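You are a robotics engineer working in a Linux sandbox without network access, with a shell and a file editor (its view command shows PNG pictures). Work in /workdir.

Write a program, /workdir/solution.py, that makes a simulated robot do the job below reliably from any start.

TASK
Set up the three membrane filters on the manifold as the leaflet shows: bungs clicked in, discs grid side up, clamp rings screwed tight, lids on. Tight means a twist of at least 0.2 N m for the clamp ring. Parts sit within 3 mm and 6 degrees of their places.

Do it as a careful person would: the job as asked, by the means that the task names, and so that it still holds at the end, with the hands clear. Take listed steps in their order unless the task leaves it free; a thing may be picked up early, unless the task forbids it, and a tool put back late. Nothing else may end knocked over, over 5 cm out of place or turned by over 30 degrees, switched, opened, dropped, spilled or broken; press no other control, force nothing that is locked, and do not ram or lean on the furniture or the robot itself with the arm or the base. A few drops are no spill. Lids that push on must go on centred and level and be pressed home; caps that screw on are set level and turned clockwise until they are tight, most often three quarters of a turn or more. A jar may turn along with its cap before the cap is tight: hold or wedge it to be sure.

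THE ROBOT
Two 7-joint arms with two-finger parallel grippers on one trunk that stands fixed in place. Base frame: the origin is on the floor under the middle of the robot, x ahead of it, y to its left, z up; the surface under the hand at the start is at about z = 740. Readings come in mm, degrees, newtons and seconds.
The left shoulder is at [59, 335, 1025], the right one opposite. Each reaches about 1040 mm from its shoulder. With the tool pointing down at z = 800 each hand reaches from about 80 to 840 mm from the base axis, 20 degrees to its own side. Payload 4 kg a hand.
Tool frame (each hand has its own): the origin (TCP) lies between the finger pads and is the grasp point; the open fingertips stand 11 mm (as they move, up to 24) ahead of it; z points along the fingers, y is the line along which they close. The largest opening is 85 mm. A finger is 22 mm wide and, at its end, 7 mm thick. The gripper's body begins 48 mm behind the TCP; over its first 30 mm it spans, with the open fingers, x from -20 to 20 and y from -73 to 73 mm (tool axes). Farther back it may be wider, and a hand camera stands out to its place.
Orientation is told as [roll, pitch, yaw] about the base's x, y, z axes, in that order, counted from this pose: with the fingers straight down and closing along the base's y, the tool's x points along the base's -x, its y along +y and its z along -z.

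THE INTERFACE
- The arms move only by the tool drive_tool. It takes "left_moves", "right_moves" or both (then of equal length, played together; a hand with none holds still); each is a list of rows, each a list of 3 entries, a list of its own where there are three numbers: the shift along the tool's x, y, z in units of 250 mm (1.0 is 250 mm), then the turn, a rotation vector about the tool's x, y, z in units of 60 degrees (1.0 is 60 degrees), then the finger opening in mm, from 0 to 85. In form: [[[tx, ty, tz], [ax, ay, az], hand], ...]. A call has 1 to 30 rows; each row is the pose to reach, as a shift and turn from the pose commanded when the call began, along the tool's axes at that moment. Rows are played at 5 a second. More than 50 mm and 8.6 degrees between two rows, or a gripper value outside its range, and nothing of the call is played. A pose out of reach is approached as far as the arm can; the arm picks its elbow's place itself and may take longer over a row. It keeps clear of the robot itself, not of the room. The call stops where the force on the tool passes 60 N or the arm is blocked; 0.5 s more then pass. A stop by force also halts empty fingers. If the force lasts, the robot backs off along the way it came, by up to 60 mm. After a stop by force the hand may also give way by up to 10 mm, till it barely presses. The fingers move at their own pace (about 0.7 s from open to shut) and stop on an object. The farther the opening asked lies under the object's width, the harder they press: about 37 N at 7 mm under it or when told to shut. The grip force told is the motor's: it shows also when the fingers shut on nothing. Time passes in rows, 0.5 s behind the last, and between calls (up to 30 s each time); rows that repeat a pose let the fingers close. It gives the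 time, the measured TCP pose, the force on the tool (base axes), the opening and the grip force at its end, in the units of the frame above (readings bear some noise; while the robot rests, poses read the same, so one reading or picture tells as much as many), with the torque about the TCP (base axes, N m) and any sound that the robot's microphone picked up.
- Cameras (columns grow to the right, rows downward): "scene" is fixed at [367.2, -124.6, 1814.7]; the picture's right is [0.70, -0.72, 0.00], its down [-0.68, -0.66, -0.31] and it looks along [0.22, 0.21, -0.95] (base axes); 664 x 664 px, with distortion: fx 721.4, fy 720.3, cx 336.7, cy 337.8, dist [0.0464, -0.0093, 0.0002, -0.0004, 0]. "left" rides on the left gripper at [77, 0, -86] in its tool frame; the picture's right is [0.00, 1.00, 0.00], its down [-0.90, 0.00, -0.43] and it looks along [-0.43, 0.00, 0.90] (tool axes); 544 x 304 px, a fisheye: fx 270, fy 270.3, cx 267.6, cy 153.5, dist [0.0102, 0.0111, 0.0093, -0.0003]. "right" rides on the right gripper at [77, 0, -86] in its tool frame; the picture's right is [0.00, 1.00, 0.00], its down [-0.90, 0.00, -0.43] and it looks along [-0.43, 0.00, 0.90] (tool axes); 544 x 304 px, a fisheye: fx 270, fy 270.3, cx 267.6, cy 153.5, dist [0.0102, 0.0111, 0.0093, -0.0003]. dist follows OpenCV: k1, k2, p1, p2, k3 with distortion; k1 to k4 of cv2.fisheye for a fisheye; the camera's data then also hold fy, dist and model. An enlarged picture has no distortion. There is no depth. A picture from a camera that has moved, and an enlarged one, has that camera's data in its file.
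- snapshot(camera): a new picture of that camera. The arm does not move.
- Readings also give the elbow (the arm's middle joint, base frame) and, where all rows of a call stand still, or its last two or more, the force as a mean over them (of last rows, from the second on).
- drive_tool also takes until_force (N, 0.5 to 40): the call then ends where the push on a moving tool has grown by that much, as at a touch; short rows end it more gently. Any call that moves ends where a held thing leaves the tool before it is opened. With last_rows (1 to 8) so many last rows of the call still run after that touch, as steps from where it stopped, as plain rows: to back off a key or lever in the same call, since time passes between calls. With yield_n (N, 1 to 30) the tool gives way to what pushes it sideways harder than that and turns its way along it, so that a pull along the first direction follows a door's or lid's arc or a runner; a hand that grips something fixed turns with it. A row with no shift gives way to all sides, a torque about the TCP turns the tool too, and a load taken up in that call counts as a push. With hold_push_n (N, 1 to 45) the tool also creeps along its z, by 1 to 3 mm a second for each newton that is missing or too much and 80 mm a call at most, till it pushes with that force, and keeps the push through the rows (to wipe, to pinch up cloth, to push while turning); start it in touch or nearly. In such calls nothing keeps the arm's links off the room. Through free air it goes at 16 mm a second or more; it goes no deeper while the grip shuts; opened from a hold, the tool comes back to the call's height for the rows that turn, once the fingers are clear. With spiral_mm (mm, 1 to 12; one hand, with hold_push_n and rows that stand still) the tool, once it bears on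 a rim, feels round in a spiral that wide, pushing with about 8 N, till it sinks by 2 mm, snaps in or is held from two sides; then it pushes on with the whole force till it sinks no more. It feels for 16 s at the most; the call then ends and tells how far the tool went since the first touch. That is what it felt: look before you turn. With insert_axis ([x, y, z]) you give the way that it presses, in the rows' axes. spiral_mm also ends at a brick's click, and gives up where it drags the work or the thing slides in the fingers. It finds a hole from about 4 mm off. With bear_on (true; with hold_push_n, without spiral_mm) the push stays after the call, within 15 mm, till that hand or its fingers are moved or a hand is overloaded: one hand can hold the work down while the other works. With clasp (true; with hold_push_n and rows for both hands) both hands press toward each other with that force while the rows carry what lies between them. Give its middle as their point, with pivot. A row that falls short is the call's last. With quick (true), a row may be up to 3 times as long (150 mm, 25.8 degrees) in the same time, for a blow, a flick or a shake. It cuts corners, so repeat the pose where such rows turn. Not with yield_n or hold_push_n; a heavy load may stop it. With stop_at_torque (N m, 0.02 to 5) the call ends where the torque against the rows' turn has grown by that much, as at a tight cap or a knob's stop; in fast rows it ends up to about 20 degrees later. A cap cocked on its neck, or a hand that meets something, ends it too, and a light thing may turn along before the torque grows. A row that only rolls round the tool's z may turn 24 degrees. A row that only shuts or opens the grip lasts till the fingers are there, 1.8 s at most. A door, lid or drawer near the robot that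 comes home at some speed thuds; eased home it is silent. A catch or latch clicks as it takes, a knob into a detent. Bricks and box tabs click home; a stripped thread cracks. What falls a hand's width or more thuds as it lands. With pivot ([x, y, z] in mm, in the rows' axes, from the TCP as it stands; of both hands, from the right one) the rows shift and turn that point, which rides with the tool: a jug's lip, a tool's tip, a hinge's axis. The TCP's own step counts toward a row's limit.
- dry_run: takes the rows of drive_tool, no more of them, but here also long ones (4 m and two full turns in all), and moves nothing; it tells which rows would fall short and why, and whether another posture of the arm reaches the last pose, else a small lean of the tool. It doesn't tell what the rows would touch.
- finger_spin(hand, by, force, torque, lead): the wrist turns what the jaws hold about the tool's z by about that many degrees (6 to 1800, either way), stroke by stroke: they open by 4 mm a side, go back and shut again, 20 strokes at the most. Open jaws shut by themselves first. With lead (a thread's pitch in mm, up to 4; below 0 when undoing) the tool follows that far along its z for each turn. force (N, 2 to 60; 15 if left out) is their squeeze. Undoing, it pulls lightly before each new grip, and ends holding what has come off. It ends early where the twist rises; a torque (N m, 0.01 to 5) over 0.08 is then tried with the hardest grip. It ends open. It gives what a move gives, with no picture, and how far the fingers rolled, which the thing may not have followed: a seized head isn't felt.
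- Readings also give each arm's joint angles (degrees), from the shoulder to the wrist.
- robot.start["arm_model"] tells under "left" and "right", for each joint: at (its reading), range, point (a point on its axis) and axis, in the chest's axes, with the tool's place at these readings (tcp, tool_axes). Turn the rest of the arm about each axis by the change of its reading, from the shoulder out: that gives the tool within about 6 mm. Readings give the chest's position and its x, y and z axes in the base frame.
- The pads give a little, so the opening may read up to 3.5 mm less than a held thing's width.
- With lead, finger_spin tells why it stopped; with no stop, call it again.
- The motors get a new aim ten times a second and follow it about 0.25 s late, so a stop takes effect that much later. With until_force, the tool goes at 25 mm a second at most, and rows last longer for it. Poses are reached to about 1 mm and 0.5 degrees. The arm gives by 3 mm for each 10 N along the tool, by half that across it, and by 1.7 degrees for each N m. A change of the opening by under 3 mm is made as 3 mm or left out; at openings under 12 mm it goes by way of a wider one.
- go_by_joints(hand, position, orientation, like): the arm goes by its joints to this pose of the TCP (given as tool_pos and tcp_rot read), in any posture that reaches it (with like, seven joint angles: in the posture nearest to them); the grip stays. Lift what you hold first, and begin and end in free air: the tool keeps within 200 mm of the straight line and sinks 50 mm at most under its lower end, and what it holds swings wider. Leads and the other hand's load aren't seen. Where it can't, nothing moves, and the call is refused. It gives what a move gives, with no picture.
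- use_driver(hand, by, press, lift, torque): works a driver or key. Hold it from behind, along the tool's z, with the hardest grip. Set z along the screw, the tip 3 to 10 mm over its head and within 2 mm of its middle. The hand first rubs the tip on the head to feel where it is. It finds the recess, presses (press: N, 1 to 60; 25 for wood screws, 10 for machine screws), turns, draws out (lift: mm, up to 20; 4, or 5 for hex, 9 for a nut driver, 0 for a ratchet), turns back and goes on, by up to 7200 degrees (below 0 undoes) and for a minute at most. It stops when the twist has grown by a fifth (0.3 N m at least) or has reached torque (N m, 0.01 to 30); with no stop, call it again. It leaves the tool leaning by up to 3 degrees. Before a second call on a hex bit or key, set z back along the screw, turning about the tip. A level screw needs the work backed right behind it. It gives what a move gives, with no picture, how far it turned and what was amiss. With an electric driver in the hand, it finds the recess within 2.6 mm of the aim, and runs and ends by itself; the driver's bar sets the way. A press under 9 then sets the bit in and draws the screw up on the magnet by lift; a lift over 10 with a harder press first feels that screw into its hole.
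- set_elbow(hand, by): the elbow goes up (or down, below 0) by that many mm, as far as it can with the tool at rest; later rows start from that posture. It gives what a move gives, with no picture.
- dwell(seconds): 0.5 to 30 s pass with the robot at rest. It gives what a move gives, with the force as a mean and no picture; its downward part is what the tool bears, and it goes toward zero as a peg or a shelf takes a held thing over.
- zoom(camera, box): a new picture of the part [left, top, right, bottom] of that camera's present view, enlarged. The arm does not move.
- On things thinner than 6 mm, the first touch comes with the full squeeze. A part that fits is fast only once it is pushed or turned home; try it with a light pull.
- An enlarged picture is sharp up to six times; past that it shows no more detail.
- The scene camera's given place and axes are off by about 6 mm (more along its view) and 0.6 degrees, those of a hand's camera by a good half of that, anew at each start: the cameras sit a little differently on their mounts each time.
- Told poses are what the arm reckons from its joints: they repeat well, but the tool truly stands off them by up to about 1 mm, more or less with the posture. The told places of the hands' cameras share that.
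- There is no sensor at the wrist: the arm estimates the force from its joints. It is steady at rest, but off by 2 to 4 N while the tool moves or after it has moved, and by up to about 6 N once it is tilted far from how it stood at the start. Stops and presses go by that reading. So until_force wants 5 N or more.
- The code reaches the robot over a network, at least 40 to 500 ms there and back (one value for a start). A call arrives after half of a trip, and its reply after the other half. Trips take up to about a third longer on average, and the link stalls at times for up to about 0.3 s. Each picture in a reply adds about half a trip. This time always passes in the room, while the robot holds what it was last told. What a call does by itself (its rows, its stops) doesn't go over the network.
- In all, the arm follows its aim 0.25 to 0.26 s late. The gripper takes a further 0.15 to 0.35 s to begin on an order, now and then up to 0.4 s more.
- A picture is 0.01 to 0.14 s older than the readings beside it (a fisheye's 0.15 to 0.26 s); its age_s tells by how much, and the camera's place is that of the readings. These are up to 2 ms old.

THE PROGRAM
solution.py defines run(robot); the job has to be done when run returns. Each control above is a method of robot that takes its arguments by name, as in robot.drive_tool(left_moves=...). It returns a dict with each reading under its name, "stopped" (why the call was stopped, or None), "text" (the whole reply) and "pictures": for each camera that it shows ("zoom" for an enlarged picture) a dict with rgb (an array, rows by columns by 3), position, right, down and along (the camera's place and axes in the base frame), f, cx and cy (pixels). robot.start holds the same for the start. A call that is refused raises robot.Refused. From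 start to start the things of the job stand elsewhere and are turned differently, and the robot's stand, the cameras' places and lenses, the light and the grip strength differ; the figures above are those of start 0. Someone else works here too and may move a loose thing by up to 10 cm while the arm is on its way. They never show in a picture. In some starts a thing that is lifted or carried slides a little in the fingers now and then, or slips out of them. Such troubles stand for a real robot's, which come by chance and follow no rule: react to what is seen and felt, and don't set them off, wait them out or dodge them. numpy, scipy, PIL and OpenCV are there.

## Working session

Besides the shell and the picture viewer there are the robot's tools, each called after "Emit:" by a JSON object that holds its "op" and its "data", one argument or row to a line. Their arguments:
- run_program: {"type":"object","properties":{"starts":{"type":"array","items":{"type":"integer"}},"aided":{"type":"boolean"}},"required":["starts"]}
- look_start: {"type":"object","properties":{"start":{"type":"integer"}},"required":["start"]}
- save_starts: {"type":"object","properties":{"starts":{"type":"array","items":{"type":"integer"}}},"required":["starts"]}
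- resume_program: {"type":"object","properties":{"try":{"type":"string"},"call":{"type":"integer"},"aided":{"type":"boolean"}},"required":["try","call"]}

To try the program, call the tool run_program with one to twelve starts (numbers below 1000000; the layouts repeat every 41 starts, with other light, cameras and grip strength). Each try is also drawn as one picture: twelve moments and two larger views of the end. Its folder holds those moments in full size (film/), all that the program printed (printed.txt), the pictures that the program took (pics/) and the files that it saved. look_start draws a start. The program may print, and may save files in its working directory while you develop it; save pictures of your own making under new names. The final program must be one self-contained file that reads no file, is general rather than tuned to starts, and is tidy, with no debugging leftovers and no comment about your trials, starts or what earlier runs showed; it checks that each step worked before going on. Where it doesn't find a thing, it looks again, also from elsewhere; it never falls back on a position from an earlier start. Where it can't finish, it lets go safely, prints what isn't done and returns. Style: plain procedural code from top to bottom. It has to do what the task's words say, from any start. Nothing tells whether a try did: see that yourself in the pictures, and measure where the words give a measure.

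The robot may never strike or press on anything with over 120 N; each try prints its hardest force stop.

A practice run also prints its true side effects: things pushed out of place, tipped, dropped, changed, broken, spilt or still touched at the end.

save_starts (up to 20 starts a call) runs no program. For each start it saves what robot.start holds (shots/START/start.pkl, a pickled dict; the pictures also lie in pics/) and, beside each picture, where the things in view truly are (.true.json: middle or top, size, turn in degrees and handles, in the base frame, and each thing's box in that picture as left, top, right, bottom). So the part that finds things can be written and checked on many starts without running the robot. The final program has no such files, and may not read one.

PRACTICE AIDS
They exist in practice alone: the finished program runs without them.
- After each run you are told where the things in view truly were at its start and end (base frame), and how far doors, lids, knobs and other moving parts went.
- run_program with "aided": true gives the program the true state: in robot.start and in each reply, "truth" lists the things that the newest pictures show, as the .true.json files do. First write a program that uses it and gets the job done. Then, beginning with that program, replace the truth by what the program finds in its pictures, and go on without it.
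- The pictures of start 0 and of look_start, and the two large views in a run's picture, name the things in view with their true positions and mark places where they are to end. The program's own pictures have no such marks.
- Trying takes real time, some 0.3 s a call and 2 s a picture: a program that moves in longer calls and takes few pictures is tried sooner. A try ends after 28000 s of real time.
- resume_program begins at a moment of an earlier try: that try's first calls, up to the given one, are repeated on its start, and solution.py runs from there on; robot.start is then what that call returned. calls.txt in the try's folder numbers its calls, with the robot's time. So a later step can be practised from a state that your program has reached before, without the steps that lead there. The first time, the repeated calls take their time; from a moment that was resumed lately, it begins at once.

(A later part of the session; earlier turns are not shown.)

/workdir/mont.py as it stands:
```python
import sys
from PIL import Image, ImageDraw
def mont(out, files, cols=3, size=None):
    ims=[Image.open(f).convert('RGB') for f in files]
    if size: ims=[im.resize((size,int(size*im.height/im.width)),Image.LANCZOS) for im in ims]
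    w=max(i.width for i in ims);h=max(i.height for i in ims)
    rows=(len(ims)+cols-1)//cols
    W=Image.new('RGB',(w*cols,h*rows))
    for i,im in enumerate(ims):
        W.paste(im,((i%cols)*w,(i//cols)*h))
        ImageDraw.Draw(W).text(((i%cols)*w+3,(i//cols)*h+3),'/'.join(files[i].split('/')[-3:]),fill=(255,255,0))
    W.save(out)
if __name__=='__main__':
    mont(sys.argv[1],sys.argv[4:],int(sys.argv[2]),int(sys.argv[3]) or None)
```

View /workdir/m1.png

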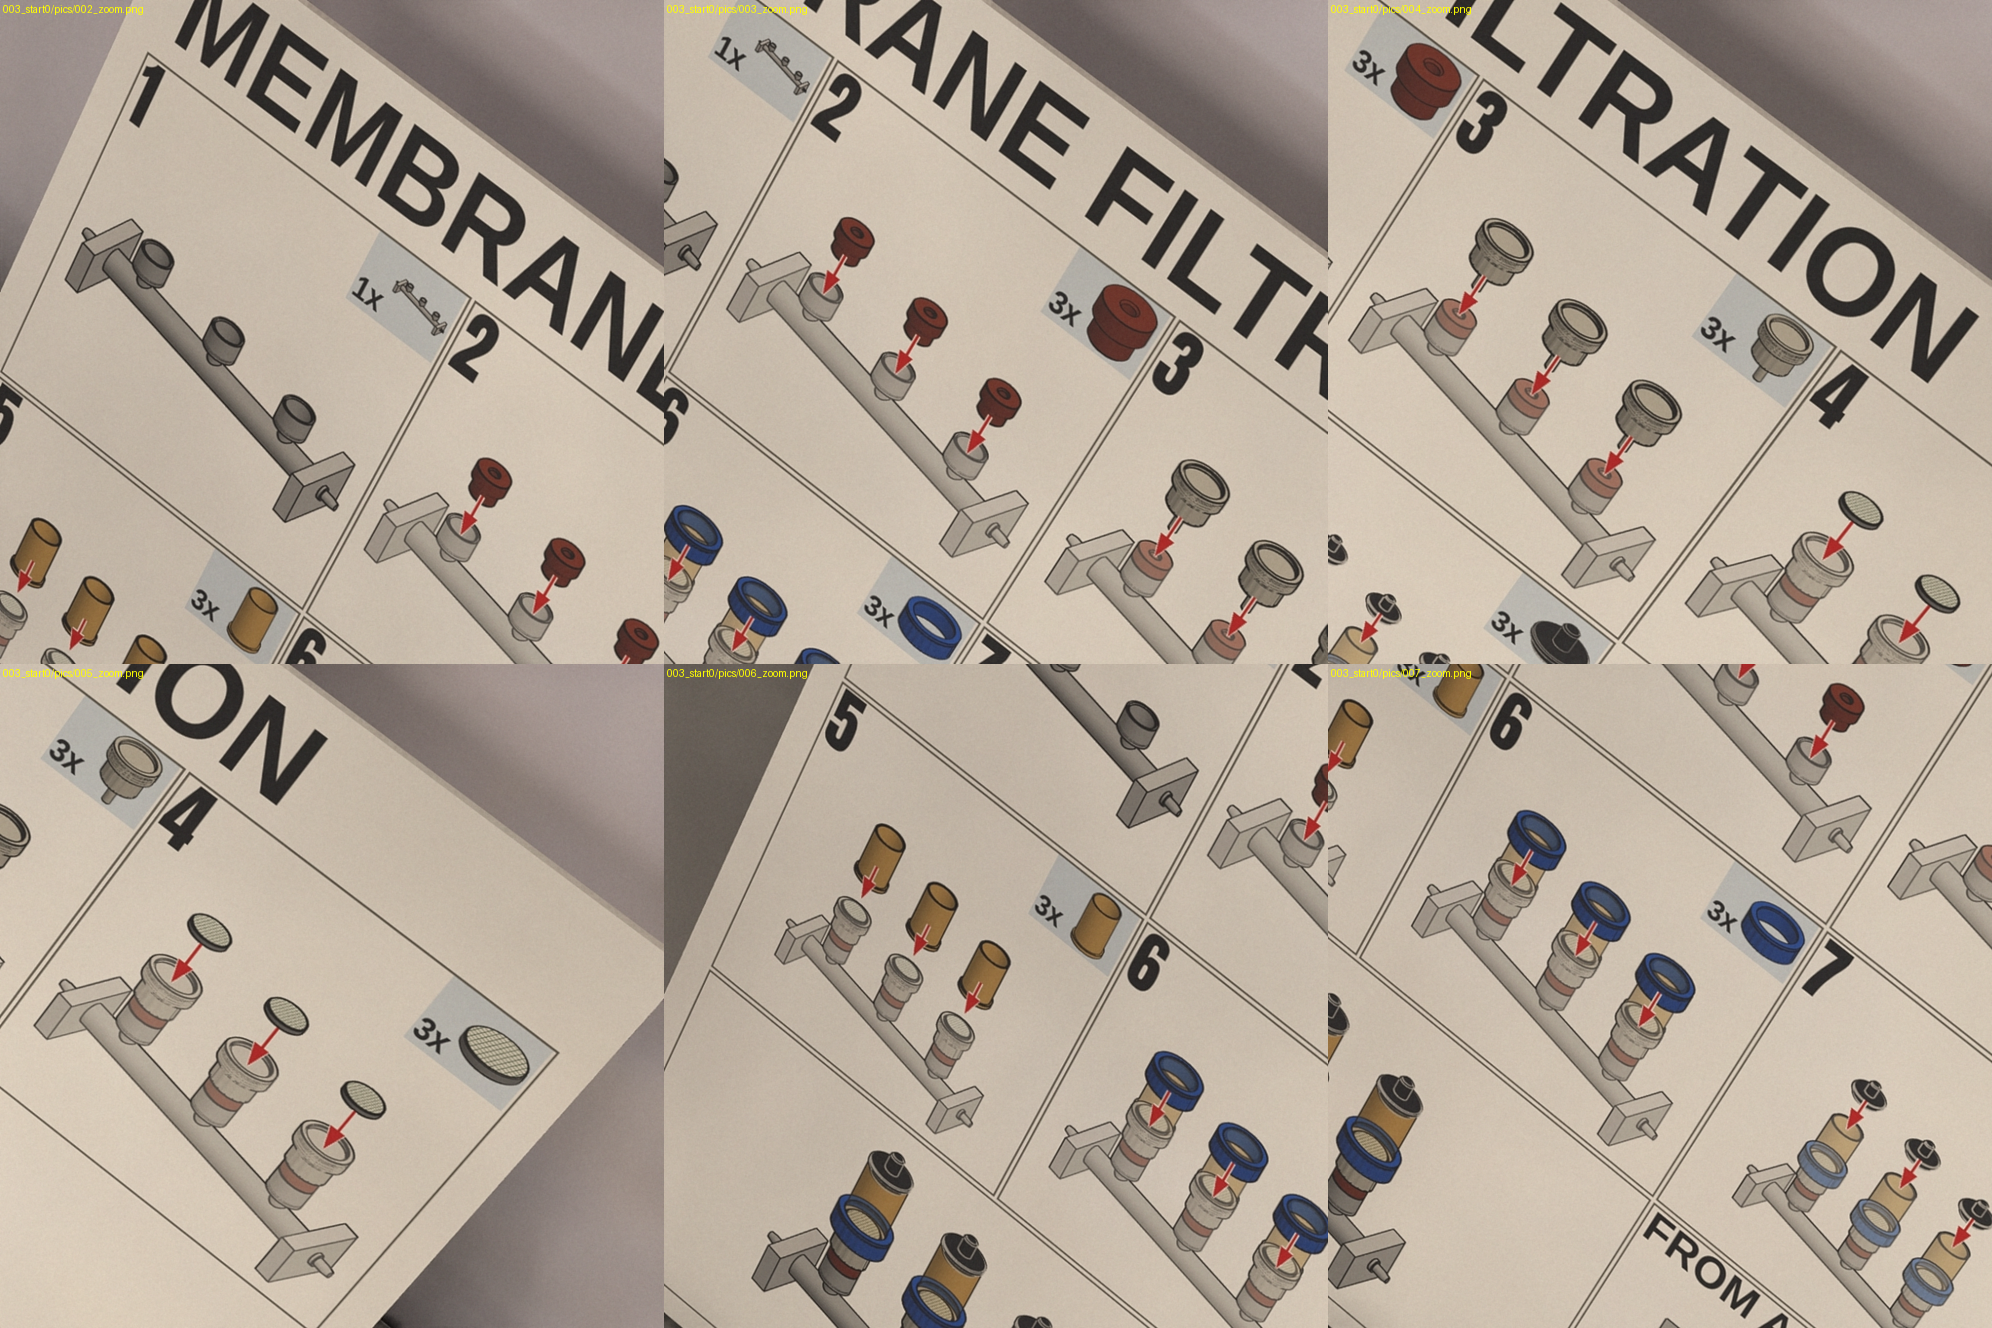

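View /workdir/m2.png

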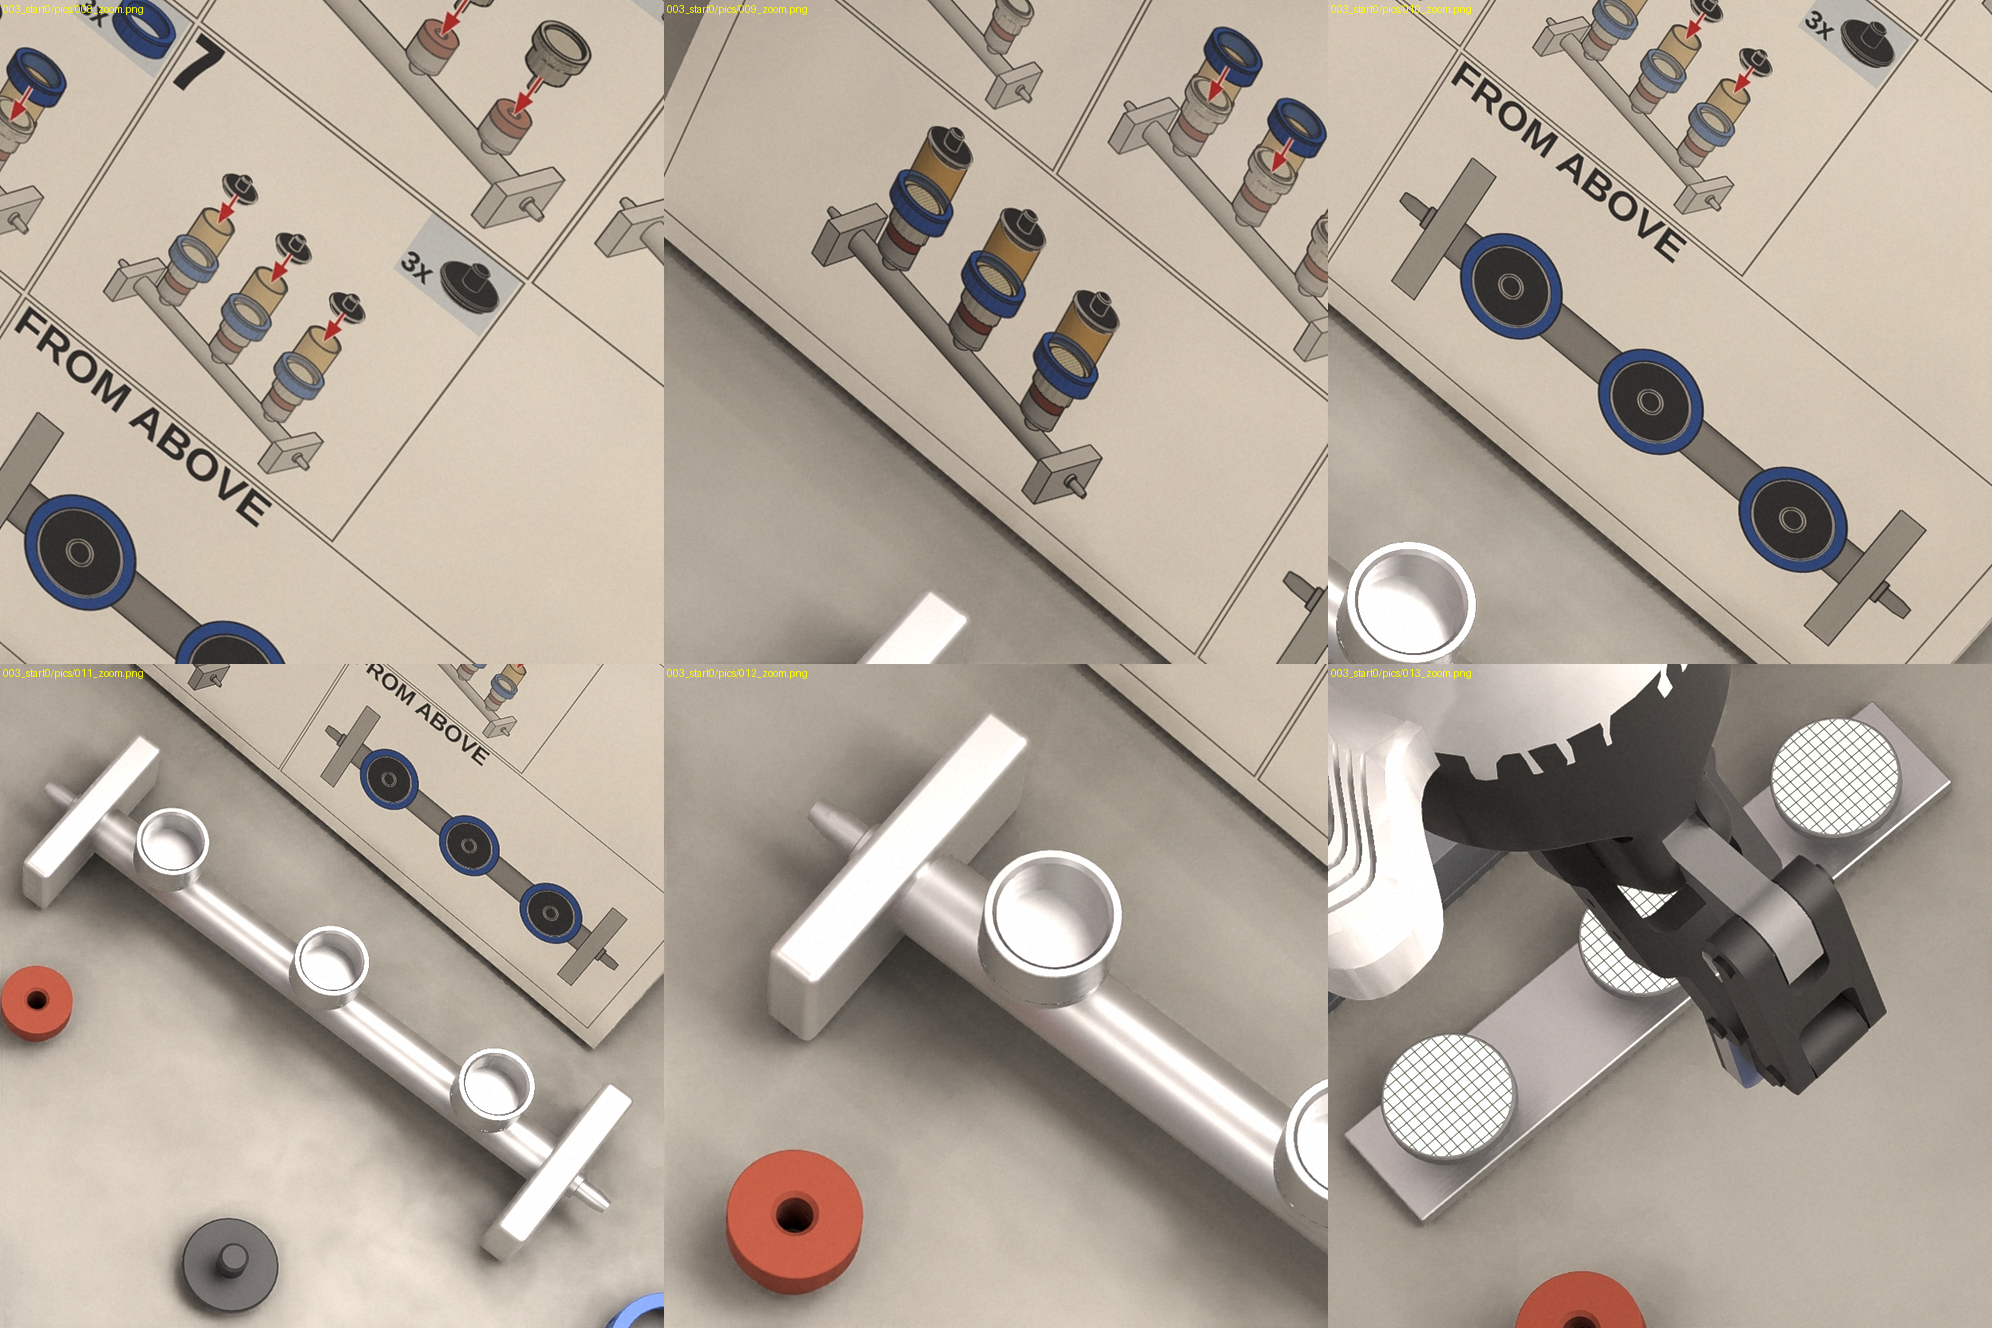

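View /workdir/m3.png

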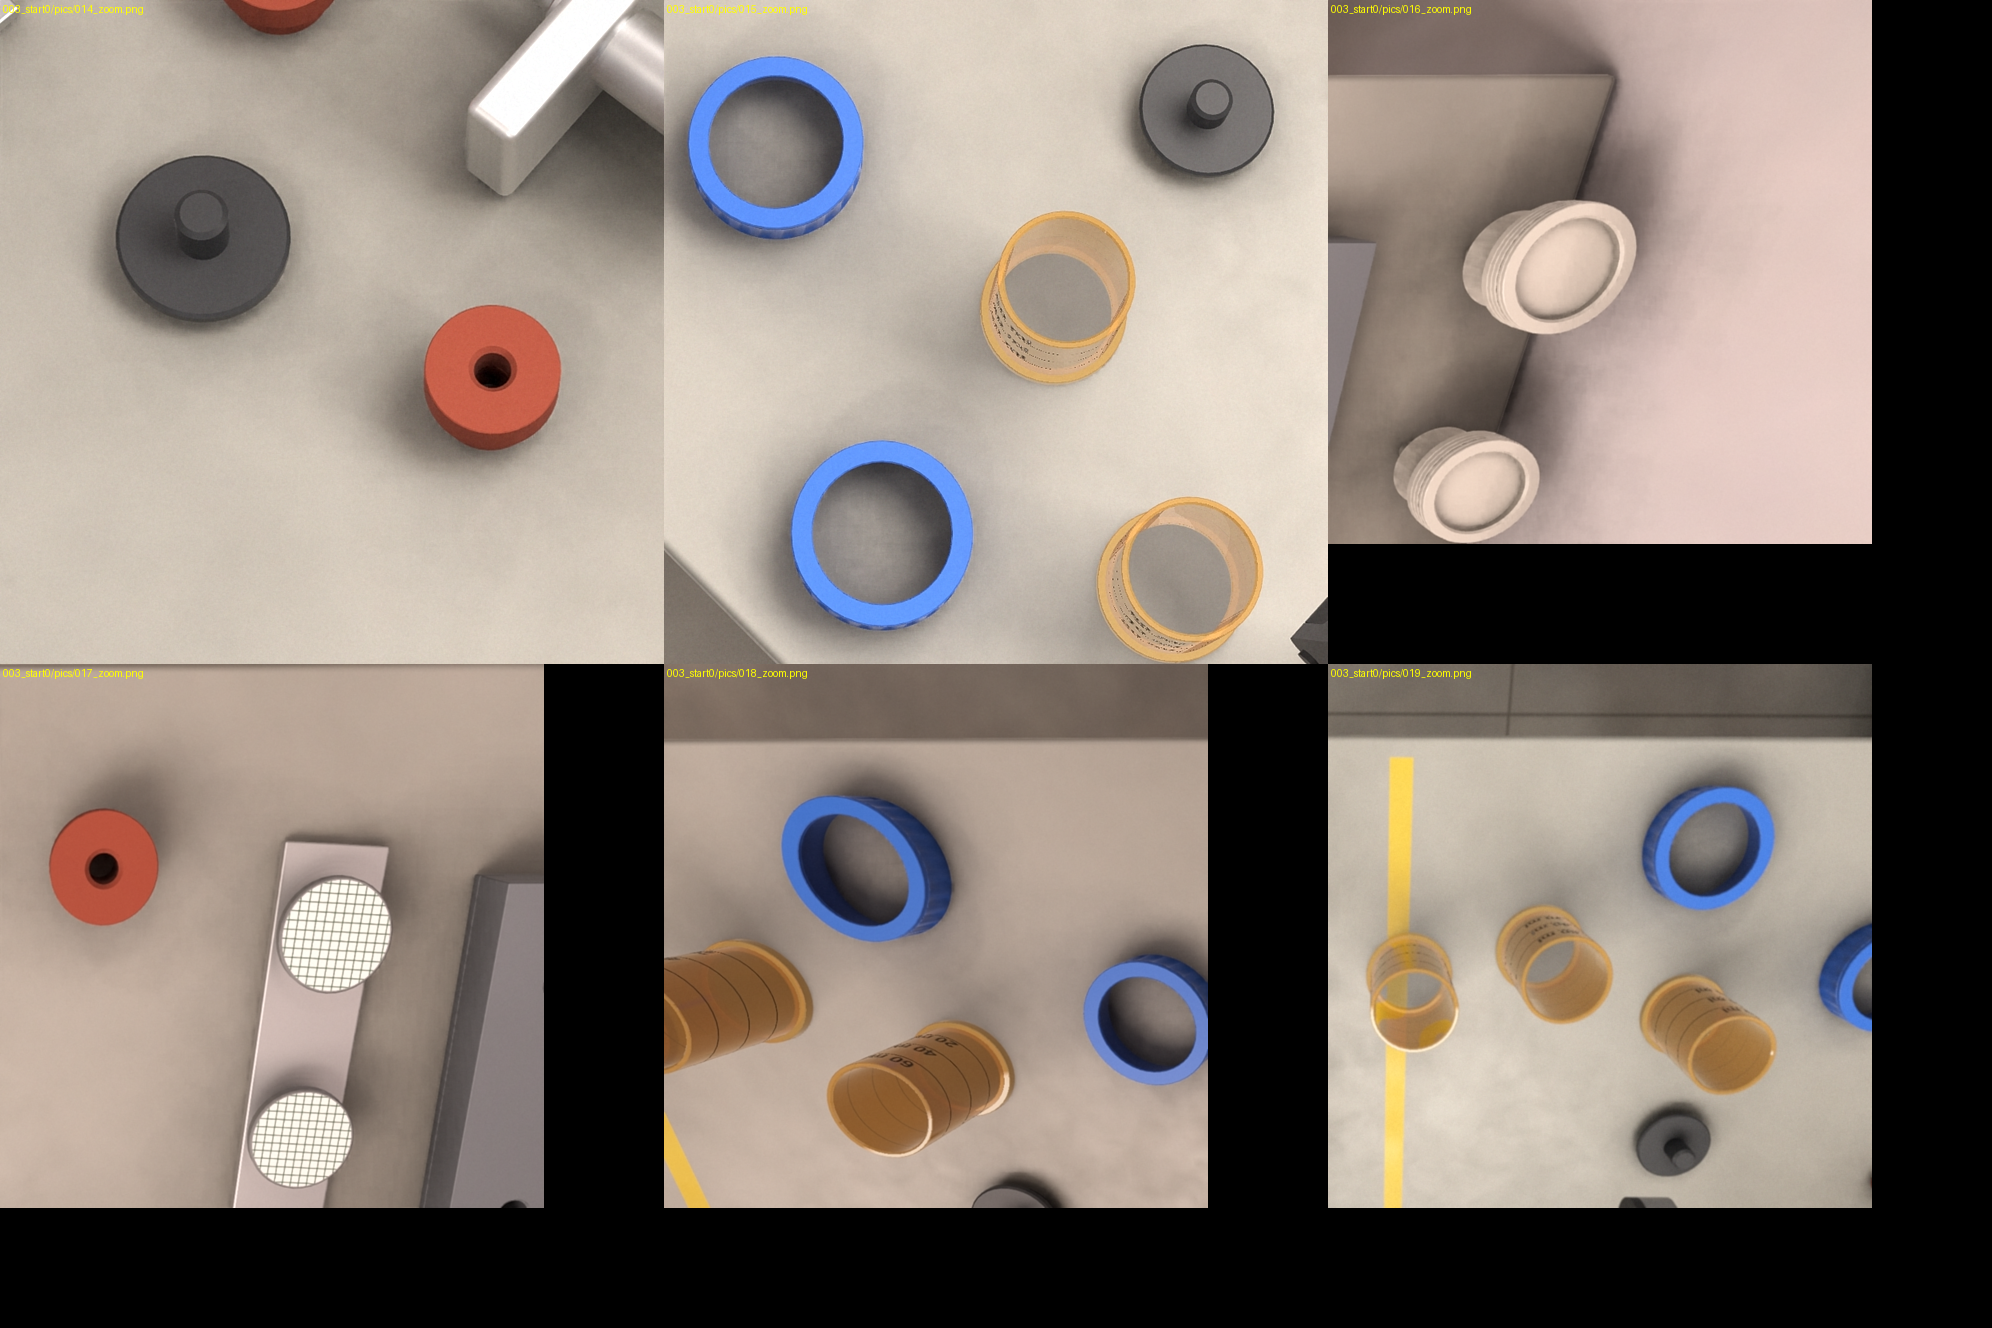

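```bash
cd /workdir; cat > truth.py <<'E'
import json, pickle, numpy as np
def things(s):
    out=[]
    for c in ('scene','left','right'):
        for t in json.load(open(f'/workdir/shots/{s}/pics/000_{c}.true.json'))['things']:
            if not any(o['name']==t['name'] and o['centre']==t['centre'] for o in out): out.append(t)
    return out
def start(s): return pickle.load(open(f'/workdir/shots/{s}/start.pkl','rb'))
E
python3 - <<'E'
from truth import *
import collections
A=collections.defaultdict(list)
for s in range(40):
    T=things(s); d=start(s)
    c=collections.Counter(t['name'].split()[-1] for t in T)
    m=[t for t in T if 'manifold' in t['name']]
    print(s,dict(c), m and (m[0]['centre'],m[0]['yaw']), d['left_tool_pos'],d['right_tool_pos'],d['pictures']['scene']['position'],d['chest position'])
    for t in T: A[t['name']].append(t['centre']+t['size']+[t['yaw'],t['tilt']]+t['foot_top_z'])
np.set_printoptions(suppress=True,linewidth=200)
for k,v in A.items():
    v=np.array(v);print(k,len(v));print(v.min(0));print(v.max(0))
E
```

```text
0 {'manifold': 1, 'holder': 3, 'disc': 3, 'funnel': 3, 'lid': 3, 'bung': 2, 'ring': 1} ([759.0, 8.0, 774.0], -86.0) [507.5, 194.3, 1038.9] [485.5, -243.8, 1037.6] [ 367.2 -124.6 1814.7] [-0.0, 0.1, 1024.8]
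1 {'manifold': 1, 'holder': 3, 'disc': 3, 'funnel': 3, 'lid': 3, 'bung': 2, 'ring': 1} ([520.0, 105.0, 774.0], -89.0) [515.5, 172.0, 1019.2] [504.9, -201.4, 1001.1] [ 105.1   92.8 1749.9] [0.0, -0.0, 1024.6]
2 {'manifold': 1, 'holder': 3, 'disc': 3, 'funnel': 3, 'lid': 3, 'bung': 2, 'ring': 1} ([546.0, 102.0, 774.0], -90.0) [452.4, 301.0, 1094.0] [455.6, -60.1, 1015.3] [-184.8 -461.5 1244.4] [-0.1, -0.0, 1024.9]
3 {'manifold': 1, 'holder': 3, 'disc': 3, 'funnel': 3, 'lid': 3, 'bung': 2, 'ring': 1} ([542.0, 140.0, 774.0], -84.0) [534.8, 356.9, 1003.6] [527.5, -126.3, 1003.8] [ 226.8 -177.4 1711. ] [0.1, 0.1, 1024.8]
4 {'manifold': 1, 'holder': 3, 'disc': 3, 'funnel': 3, 'lid': 3, 'bung': 2, 'ring': 1} ([559.0, 118.0, 774.0], -95.0) [471.6, 269.7, 1021.5] [535.3, -88.5, 1015.4] [  73.4   12.4 1832.8] [0.1, -0.0, 1024.9]
5 {'manifold': 1, 'holder': 3, 'disc': 3, 'funnel': 3, 'lid': 3, 'bung': 2, 'ring': 1} ([629.0, 105.0, 774.0], -91.0) [532.6, 104.8, 1022.9] [443.4, -314.4, 1084.2] [ 182.8   71.1 1819.5] [0.0, -0.1, 1024.8]
6 {'manifold': 1, 'holder': 3, 'disc': 3, 'funnel': 3, 'lid': 3, 'bung': 2, 'ring': 1} ([581.0, 128.0, 774.0], -86.0) [471.8, 269.0, 1082.0] [451.3, -85.7, 1086.6] [ 250.1   60.3 1793.2] [0.1, -0.1, 1024.6]
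7 {'manifold': 1, 'holder': 3, 'disc': 3, 'funnel': 3, 'lid': 3, 'bung': 2, 'ring': 1} ([633.0, 116.0, 774.0], -86.0) [514.2, 325.3, 1006.8] [532.9, -103.7, 1019.7] [ 207.2 -726.9 1242.9] [-0.1, -0.1, 1024.8]
8 {'manifold': 1, 'holder': 3, 'disc': 3, 'funnel': 3, 'lid': 3, 'bung': 2, 'ring': 1} ([532.0, 211.0, 774.0], -85.0) [411.0, 474.0, 1089.4] [375.8, -13.8, 1090.2] [ 102.5   50.2 1862.4] [0.0, 0.0, 1024.7]
9 {'manifold': 1, 'holder': 3, 'disc': 3, 'funnel': 3, 'lid': 3, 'bung': 2, 'ring': 1} ([548.0, 147.0, 774.0], 96.0) [518.2, 352.3, 1010.9] [525.7, -137.3, 1033.5] [ 186.2   -8.5 1809.4] [-0.0, 0.0, 1024.8]
10 {'manifold': 1, 'holder': 3, 'disc': 3, 'funnel': 3, 'lid': 3, 'bung': 2, 'ring': 1} ([570.0, 122.0, 774.0], -90.0) [481.6, 401.6, 1081.3] [374.4, -31.2, 1016.7] [ 249.4 -629.7 1212.2] [0.0, 0.1, 1024.9]
11 {'manifold': 1, 'holder': 3, 'disc': 3, 'funnel': 3, 'lid': 3, 'bung': 2, 'ring': 1} ([593.0, 172.0, 774.0], -87.0) [500.9, 400.7, 1086.8] [535.7, -89.4, 1007.6] [ 157.1  -46.9 1780.8] [-0.2, 0.3, 1024.9]
12 {'manifold': 1, 'holder': 3, 'disc': 3, 'funnel': 3, 'lid': 3, 'bung': 2, 'ring': 1} ([583.0, 166.0, 774.0], -95.0) [522.2, 347.2, 1029.7] [449.9, -93.4, 1040.4] [ 241.8   11.6 1803.9] [0.2, -0.0, 1024.7]
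13 {'manifold': 1, 'holder': 3, 'disc': 3, 'funnel': 3, 'lid': 3, 'bung': 2, 'ring': 1} ([635.0, 119.0, 774.0], -90.0) [403.1, 221.3, 1102.4] [450.5, -90.9, 1057.4] [ -35.3 -889.4 1533.4] [-0.0, 0.1, 1024.9]
14 {'manifold': 1, 'holder': 3, 'disc': 3, 'funnel': 3, 'lid': 3, 'bung': 2, 'ring': 1} ([644.0, 127.0, 774.0], -82.0) [491.5, 231.9, 1015.2] [434.9, -149.5, 1055.9] [ 174.4  124.4 1778. ] [0.1, 0.1, 1024.9]
15 {'manifold': 1, 'holder': 3, 'disc': 3, 'funnel': 3, 'lid': 3, 'bung': 2, 'ring': 1} ([521.0, 65.0, 774.0], -96.0) [493.9, 226.1, 1049.2] [446.4, -112.3, 1103.2] [ 121.5  -27.  1796.7] [0.1, -0.1, 1025.0]
16 {'manifold': 1, 'holder': 3, 'disc': 3, 'funnel': 3, 'lid': 3, 'bung': 2, 'ring': 1} ([618.0, 100.0, 774.0], -90.0) [511.8, 361.7, 1064.9] [447.6, -105.0, 1076.0] [ 234.4   41.4 1875.2] [-0.0, -0.0, 1025.0]
17 {'manifold': 1, 'holder': 3, 'disc': 3, 'funnel': 3, 'lid': 3, 'bung': 2, 'ring': 1} ([545.0, 75.0, 774.0], -87.0) [475.3, 263.6, 1015.4] [506.2, -199.3, 1019.0] [ 189.5  -18.2 1756. ] [0.0, -0.1, 1024.7]
18 {'manifold': 1, 'holder': 3, 'disc': 3, 'funnel': 3, 'lid': 3, 'bung': 2, 'ring': 1} ([540.0, 104.0, 774.0], -92.0) [518.3, 384.0, 1022.9] [372.5, -52.1, 1062.8] [  11.6  -37.1 1732. ] [-0.1, -0.1, 1024.7]
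19 {'manifold': 1, 'holder': 3, 'disc': 3, 'funnel': 3, 'lid': 3, 'bung': 2, 'ring': 1} ([659.0, 85.0, 774.0], -91.0) [420.6, 186.3, 1100.8] [517.6, -165.1, 1004.6] [ -37.4  -36.9 2075.7] [-0.1, -0.0, 1024.8]
20 {'manifold': 1, 'holder': 3, 'disc': 3, 'funnel': 3, 'lid': 3, 'bung': 2, 'ring': 1} ([584.0, 163.0, 774.0], -91.0) [517.8, 353.9, 1018.2] [531.6, -111.7, 1027.2] [ 262.2   52.7 1791.6] [-0.0, 0.1, 1024.7]
21 {'manifold': 1, 'holder': 3, 'disc': 3, 'funnel': 3, 'lid': 3, 'bung': 2, 'ring': 1} ([650.0, 92.0, 774.0], -86.0) [487.6, 239.3, 1025.2] [505.5, -199.6, 1055.1] [ 144.2   92.1 1763.3] [0.0, -0.1, 1024.9]
22 {'manifold': 1, 'holder': 3, 'disc': 3, 'funnel': 3, 'lid': 3, 'bung': 2, 'ring': 1} ([519.0, 94.0, 774.0], -90.0) [536.5, 368.3, 1035.4] [450.5, -91.6, 1073.3] [ 190.4  -57.2 1817.4] [0.1, -0.0, 1024.8]
23 {'manifold': 1, 'holder': 3, 'disc': 3, 'funnel': 3, 'lid': 3, 'bung': 2, 'ring': 1} ([758.0, 120.0, 774.0], -90.0) [473.7, 265.5, 1071.8] [372.2, -52.2, 1055.2] [ 315.5   88.1 1844.3] [0.0, -0.0, 1024.8]
24 {'manifold': 1, 'holder': 3, 'disc': 3, 'funnel': 3, 'lid': 3, 'bung': 2, 'ring': 1} ([593.0, 204.0, 774.0], -94.0) [492.3, 389.2, 1091.2] [373.0, -48.4, 1093.8] [ 125.8  -14.9 1784.8] [0.0, 0.0, 1024.7]
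25 {'manifold': 1, 'holder': 3, 'disc': 3, 'funnel': 3, 'lid': 3, 'bung': 2, 'ring': 1} ([533.0, 90.0, 774.0], -89.0) [475.9, 262.4, 1038.5] [447.3, -106.5, 1063.9] [  60.7   51.5 1831.5] [-0.0, 0.2, 1024.7]
26 {'manifold': 1, 'holder': 3, 'disc': 3, 'funnel': 3, 'lid': 3, 'bung': 2, 'ring': 1} ([483.0, 70.0, 774.0], 89.0) [485.3, 396.4, 1051.0] [451.1, -88.4, 1038.6] [  23.   -34.5 1762.2] [0.1, -0.1, 1024.8]
27 {'manifold': 1, 'holder': 3, 'disc': 3, 'funnel': 3, 'lid': 3, 'bung': 2, 'ring': 1} ([532.0, 170.0, 774.0], 81.0) [547.1, 516.4, 1006.9] [451.0, -89.8, 1081.1] [ 206.9  -59.4 1751.6] [0.2, -0.1, 1024.8]
28 {'manifold': 1, 'holder': 3, 'disc': 3, 'funnel': 3, 'lid': 3, 'bung': 2, 'ring': 1} ([531.0, 103.0, 774.0], -84.0) [486.9, 241.9, 1051.4] [425.3, -176.6, 1091.7] [  88.4  136.8 1789.7] [-0.0, -0.0, 1024.9]
29 {'manifold': 1, 'holder': 3, 'disc': 3, 'funnel': 3, 'lid': 3, 'bung': 2, 'ring': 1} ([508.0, 170.0, 774.0], -77.0) [489.6, 236.4, 1016.6] [436.4, -145.2, 1051.7] [ -83.7 -231.3 1654. ] [0.1, 0.0, 1024.8]
30 {'manifold': 1, 'holder': 3, 'disc': 3, 'funnel': 3, 'lid': 3, 'bung': 2, 'ring': 1} ([637.0, 92.0, 774.0], -99.0) [509.5, 284.4, 1018.5] [445.6, -113.9, 1078.0] [  67.2  109.2 1772.6] [-0.1, -0.0, 1024.9]
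31 {'manifold': 1, 'holder': 3, 'disc': 3, 'funnel': 3, 'lid': 3, 'bung': 2, 'ring': 1} ([721.0, 131.0, 774.0], 92.0) [495.8, 224.8, 1056.1] [496.0, -223.0, 1030.5] [ 374.1   74.8 1778.6] [-0.1, 0.2, 1024.8]
32 {'manifold': 1, 'holder': 3, 'disc': 3, 'funnel': 3, 'lid': 3, 'bung': 2, 'ring': 1} ([579.0, 166.0, 774.0], -91.0) [493.4, 228.6, 1042.0] [449.4, -97.6, 1071.7] [ 208.6  145.6 1817.1] [-0.0, 0.1, 1024.7]
33 {'manifold': 1, 'holder': 3, 'disc': 3, 'funnel': 3, 'lid': 3, 'bung': 2, 'ring': 1} ([745.0, 99.0, 774.0], -92.0) [523.2, 385.6, 1085.0] [446.9, -108.8, 1050.5] [ 371.1   46.7 1874. ] [-0.2, 0.1, 1024.9]
34 {'manifold': 1, 'holder': 3, 'disc': 3, 'funnel': 3, 'lid': 3, 'bung': 2, 'ring': 1} ([541.0, 100.0, 774.0], -95.0) [496.4, 222.8, 1049.9] [413.0, -201.7, 1082.9] [ -739.8 -1530.9  1601.2] [0.1, 0.1, 1024.9]
35 {'manifold': 1, 'holder': 3, 'disc': 3, 'funnel': 3, 'lid': 3, 'bung': 2, 'ring': 1} ([586.0, 89.0, 774.0], -84.0) [477.1, 259.1, 1039.3] [439.2, -136.2, 1089.3] [ 120.8   74.7 1754.9] [0.1, 0.0, 1025.0]
36 {'manifold': 1, 'holder': 3, 'disc': 3, 'funnel': 3, 'lid': 3, 'bung': 2, 'ring': 1} ([530.0, 139.0, 774.0], 89.0) [414.7, 199.3, 1076.6] [447.1, -106.8, 1057.3] [ -19.8 -154.8 2095.8] [-0.1, -0.1, 1024.8]
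37 {'manifold': 1, 'holder': 3, 'disc': 3, 'funnel': 3, 'lid': 3, 'bung': 2, 'ring': 1} ([549.0, 124.0, 774.0], -90.0) [469.4, 274.7, 1059.5] [492.8, -229.6, 1043.9] [ 190.    58.9 1831.4] [-0.0, -0.1, 1025.0]
38 {'manifold': 1, 'holder': 3, 'disc': 3, 'funnel': 3, 'lid': 3, 'bung': 2, 'ring': 1} ([646.0, 86.0, 774.0], -89.0) [430.6, 161.2, 1099.0] [487.5, -240.7, 1042.1] [ 110.4 -419.3 1598.5] [0.1, 0.1, 1024.7]
39 {'manifold': 1, 'holder': 3, 'disc': 3, 'funnel': 3, 'lid': 3, 'bung': 2, 'ring': 1} ([546.0, 75.0, 774.0], -94.0) [516.8, 355.1, 1012.0] [528.0, -127.7, 1026.1] [ 205.5  -49.8 1740.7] [0.0, 0.1, 1024.7]
filter manifold 40
[483.   8. 774. 340.  92.  68. -99.   0. 740. 808.]
[759. 211. 774. 340.  92.  68.  96.   0. 740. 808.]
filter holder 120
[ 242.   54.  769.   50.   50.   58. -179.    0.  740.  798.]
[845. 564. 774.  50.  50.  58. 179. 180. 745. 803.]
membrane disc 120
[ 250.  261.  758.   38.   38.    6. -101.    0.  755.  761.]
[655. 405. 758.  38.  38.   6. -80.   0. 755. 761.]
filter funnel 120
[ 242. -273.  772.   48.   48.   64. -177.    0.  740.  804.]
[749. 156. 772.  48.  48.  64. 175.   0. 740. 804.]
funnel lid 120
[ 238. -272.  754.   46.   46.   27. -180.    0.  740.  767.]
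[719. 451. 754.  46.  46.  27. 179.   0. 740. 767.]
rubber bung 80
[ 230.  -75.  753.   34.   34.   26. -164.    0.  740.  766.]
[673. 544. 753.  34.  34.  26. 179.   0. 740. 766.]
clamp ring 40
[ 247. -264.  750.   57.   57.   20. -171.    0.  740.  760.]
[631.  95. 750.  57.  57.  20. 174.   0. 740. 760.]
```

```bash
cd /workdir; python3 - <<'E'
from truth import *
for s in range(40):
    T=things(s)
    m=[t for t in T if 'manifold' in t['name']][0]
    print(s,m['centre'][:2],int(m['yaw']),[([int(x) for x in t['centre']],t['tilt']) for t in T if 'holder' in t['name']], [[int(x) for x in t['centre'][:2]] for t in T if 'disc' in t['name']])
print(set(k for s in range(40) for t in things(s) for k in t))
E
python3 mont.py m1.png 4 500 $(for i in 6 7 8 9 10 11 12 13 14 15 16 17; do echo shots/$i/pics/000_scene.png; done)
```

```text
0 [759.0, 8.0] -86 [([691, 467, 769], 0), ([472, 458, 769], 0), ([567, 453, 769], 0)] [[482, 297], [553, 293], [625, 289]]
1 [520.0, 105.0] -89 [([269, 438, 769], 0), ([447, 410, 769], 0), ([559, 346, 769], 0)] [[266, 262], [338, 269], [409, 275]]
2 [546.0, 102.0] -90 [([276, 223, 769], 0), ([352, 450, 769], 0), ([569, 358, 769], 0)] [[255, 300], [327, 297], [399, 293]]
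3 [542.0, 140.0] -84 [([285, 422, 769], 0), ([477, 451, 769], 0), ([544, 364, 774], 0)] [[250, 279], [322, 279], [394, 279]]
4 [559.0, 118.0] -95 [([401, 425, 774], 0), ([362, 510, 769], 0), ([603, 506, 769], 180)] [[359, 339], [431, 335], [503, 331]]
5 [629.0, 105.0] -91 [([587, 445, 769], 0), ([436, 454, 769], 0), ([752, 366, 769], 180)] [[349, 281], [421, 275], [493, 268]]
6 [581.0, 128.0] -86 [([603, 477, 769], 0), ([467, 488, 769], 0), ([651, 390, 769], 0)] [[329, 312], [401, 312], [473, 312]]
7 [633.0, 116.0] -86 [([658, 376, 769], 0), ([396, 372, 774], 0), ([487, 457, 769], 0)] [[355, 264], [426, 277], [497, 290]]
8 [532.0, 211.0] -85 [([530, 564, 769], 0), ([408, 197, 769], 0), ([541, 476, 769], 0)] [[270, 400], [342, 391], [413, 383]]
9 [548.0, 147.0] 96 [([251, 361, 774], 0), ([333, 467, 769], 0), ([522, 381, 769], 0)] [[266, 281], [338, 284], [410, 288]]
10 [570.0, 122.0] -90 [([625, 432, 769], 0), ([381, 514, 769], 0), ([300, 505, 769], 0)] [[323, 340], [395, 340], [467, 340]]
11 [593.0, 172.0] -87 [([669, 412, 769], 0), ([323, 499, 769], 0), ([410, 409, 774], 0)] [[346, 310], [418, 307], [490, 304]]
12 [583.0, 166.0] -95 [([306, 250, 769], 0), ([370, 509, 769], 0), ([561, 405, 769], 0)] [[323, 340], [395, 340], [467, 340]]
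13 [635.0, 119.0] -90 [([396, 445, 769], 0), ([683, 364, 769], 0), ([565, 445, 769], 0)] [[348, 288], [419, 296], [491, 305]]
14 [644.0, 127.0] -82 [([653, 372, 769], 0), ([419, 167, 769], 0), ([489, 457, 769], 180)] [[380, 302], [452, 297], [524, 291]]
15 [521.0, 65.0] -96 [([283, 439, 769], 0), ([377, 366, 774], 0), ([313, 211, 769], 0)] [[319, 287], [391, 282], [462, 277]]
16 [618.0, 100.0] -90 [([391, 437, 769], 0), ([561, 452, 769], 0), ([664, 366, 769], 0)] [[347, 265], [419, 267], [490, 268]]
17 [545.0, 75.0] -87 [([285, 391, 769], 0), ([423, 372, 774], 0), ([458, 464, 769], 0)] [[284, 288], [356, 287], [428, 285]]
18 [540.0, 104.0] -92 [([399, 463, 769], 180), ([250, 220, 769], 0), ([567, 350, 769], 0)] [[273, 290], [345, 290], [417, 290]]
19 [659.0, 85.0] -91 [([380, 454, 769], 180), ([550, 467, 769], 0), ([710, 358, 769], 180)] [[374, 261], [446, 269], [518, 277]]
20 [584.0, 163.0] -91 [([321, 410, 774], 0), ([622, 398, 769], 0), ([590, 492, 769], 0)] [[314, 342], [386, 340], [457, 338]]
21 [650.0, 92.0] -86 [([357, 419, 769], 0), ([738, 423, 769], 0), ([520, 443, 769], 0)] [[349, 306], [419, 293], [490, 279]]
22 [519.0, 94.0] -90 [([457, 463, 769], 0), ([346, 426, 769], 0), ([574, 429, 769], 0)] [[275, 301], [347, 294], [419, 288]]
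23 [758.0, 120.0] -90 [([556, 459, 769], 0), ([490, 150, 769], 0), ([772, 402, 769], 0)] [[513, 307], [584, 294], [655, 281]]
24 [593.0, 204.0] -94 [([320, 470, 774], 0), ([627, 474, 769], 0), ([446, 547, 769], 0)] [[303, 368], [375, 375], [447, 382]]
25 [533.0, 90.0] -89 [([329, 445, 769], 0), ([622, 415, 769], 0), ([548, 402, 769], 0)] [[268, 299], [338, 286], [409, 274]]
26 [483.0, 70.0] 89 [([242, 403, 769], 0), ([543, 382, 769], 0), ([576, 54, 769], 0)] [[265, 285], [337, 293], [408, 300]]
27 [532.0, 170.0] 81 [([568, 447, 769], 0), ([374, 165, 769], 0), ([388, 562, 769], 0)] [[304, 403], [375, 393], [447, 382]]
28 [531.0, 103.0] -84 [([318, 449, 769], 0), ([462, 468, 769], 0), ([657, 365, 769], 0)] [[273, 290], [345, 290], [417, 290]]
29 [508.0, 170.0] -77 [([286, 551, 769], 0), ([529, 539, 769], 0), ([387, 537, 769], 0)] [[275, 388], [346, 396], [418, 405]]
30 [637.0, 92.0] -99 [([344, 360, 769], 0), ([494, 450, 769], 0), ([660, 328, 769], 0)] [[370, 280], [442, 283], [513, 286]]
31 [721.0, 131.0] 92 [([636, 446, 769], 0), ([552, 441, 769], 0), ([787, 415, 769], 0)] [[460, 301], [532, 292], [603, 282]]
32 [579.0, 166.0] -91 [([467, 498, 769], 0), ([470, 208, 769], 0), ([343, 215, 769], 0)] [[307, 319], [378, 305], [449, 292]]
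33 [745.0, 99.0] -92 [([484, 365, 774], 0), ([845, 336, 769], 0), ([519, 198, 769], 0)] [[454, 279], [526, 281], [598, 283]]
34 [541.0, 100.0] -95 [([245, 440, 769], 0), ([420, 444, 769], 0), ([555, 419, 769], 0)] [[250, 283], [322, 283], [394, 284]]
35 [586.0, 89.0] -84 [([527, 445, 769], 0), ([621, 325, 769], 0), ([632, 414, 769], 0)] [[332, 274], [404, 285], [475, 295]]
36 [530.0, 139.0] 89 [([576, 407, 769], 0), ([382, 428, 769], 0), ([467, 442, 769], 0)] [[289, 296], [361, 298], [433, 301]]
37 [549.0, 124.0] -90 [([274, 461, 769], 0), ([530, 340, 769], 0), ([635, 369, 769], 0)] [[302, 264], [374, 268], [446, 271]]
38 [646.0, 86.0] -89 [([519, 214, 769], 0), ([721, 366, 769], 0), ([620, 419, 769], 0)] [[352, 291], [423, 299], [495, 307]]
39 [546.0, 75.0] -94 [([296, 372, 774], 0), ([328, 449, 769], 0), ([440, 465, 769], 0)] [[289, 280], [360, 290], [431, 299]]
{'centre', 'name', 'foot_top_z', 'box', 'yaw', 'tilt', 'size'}
```

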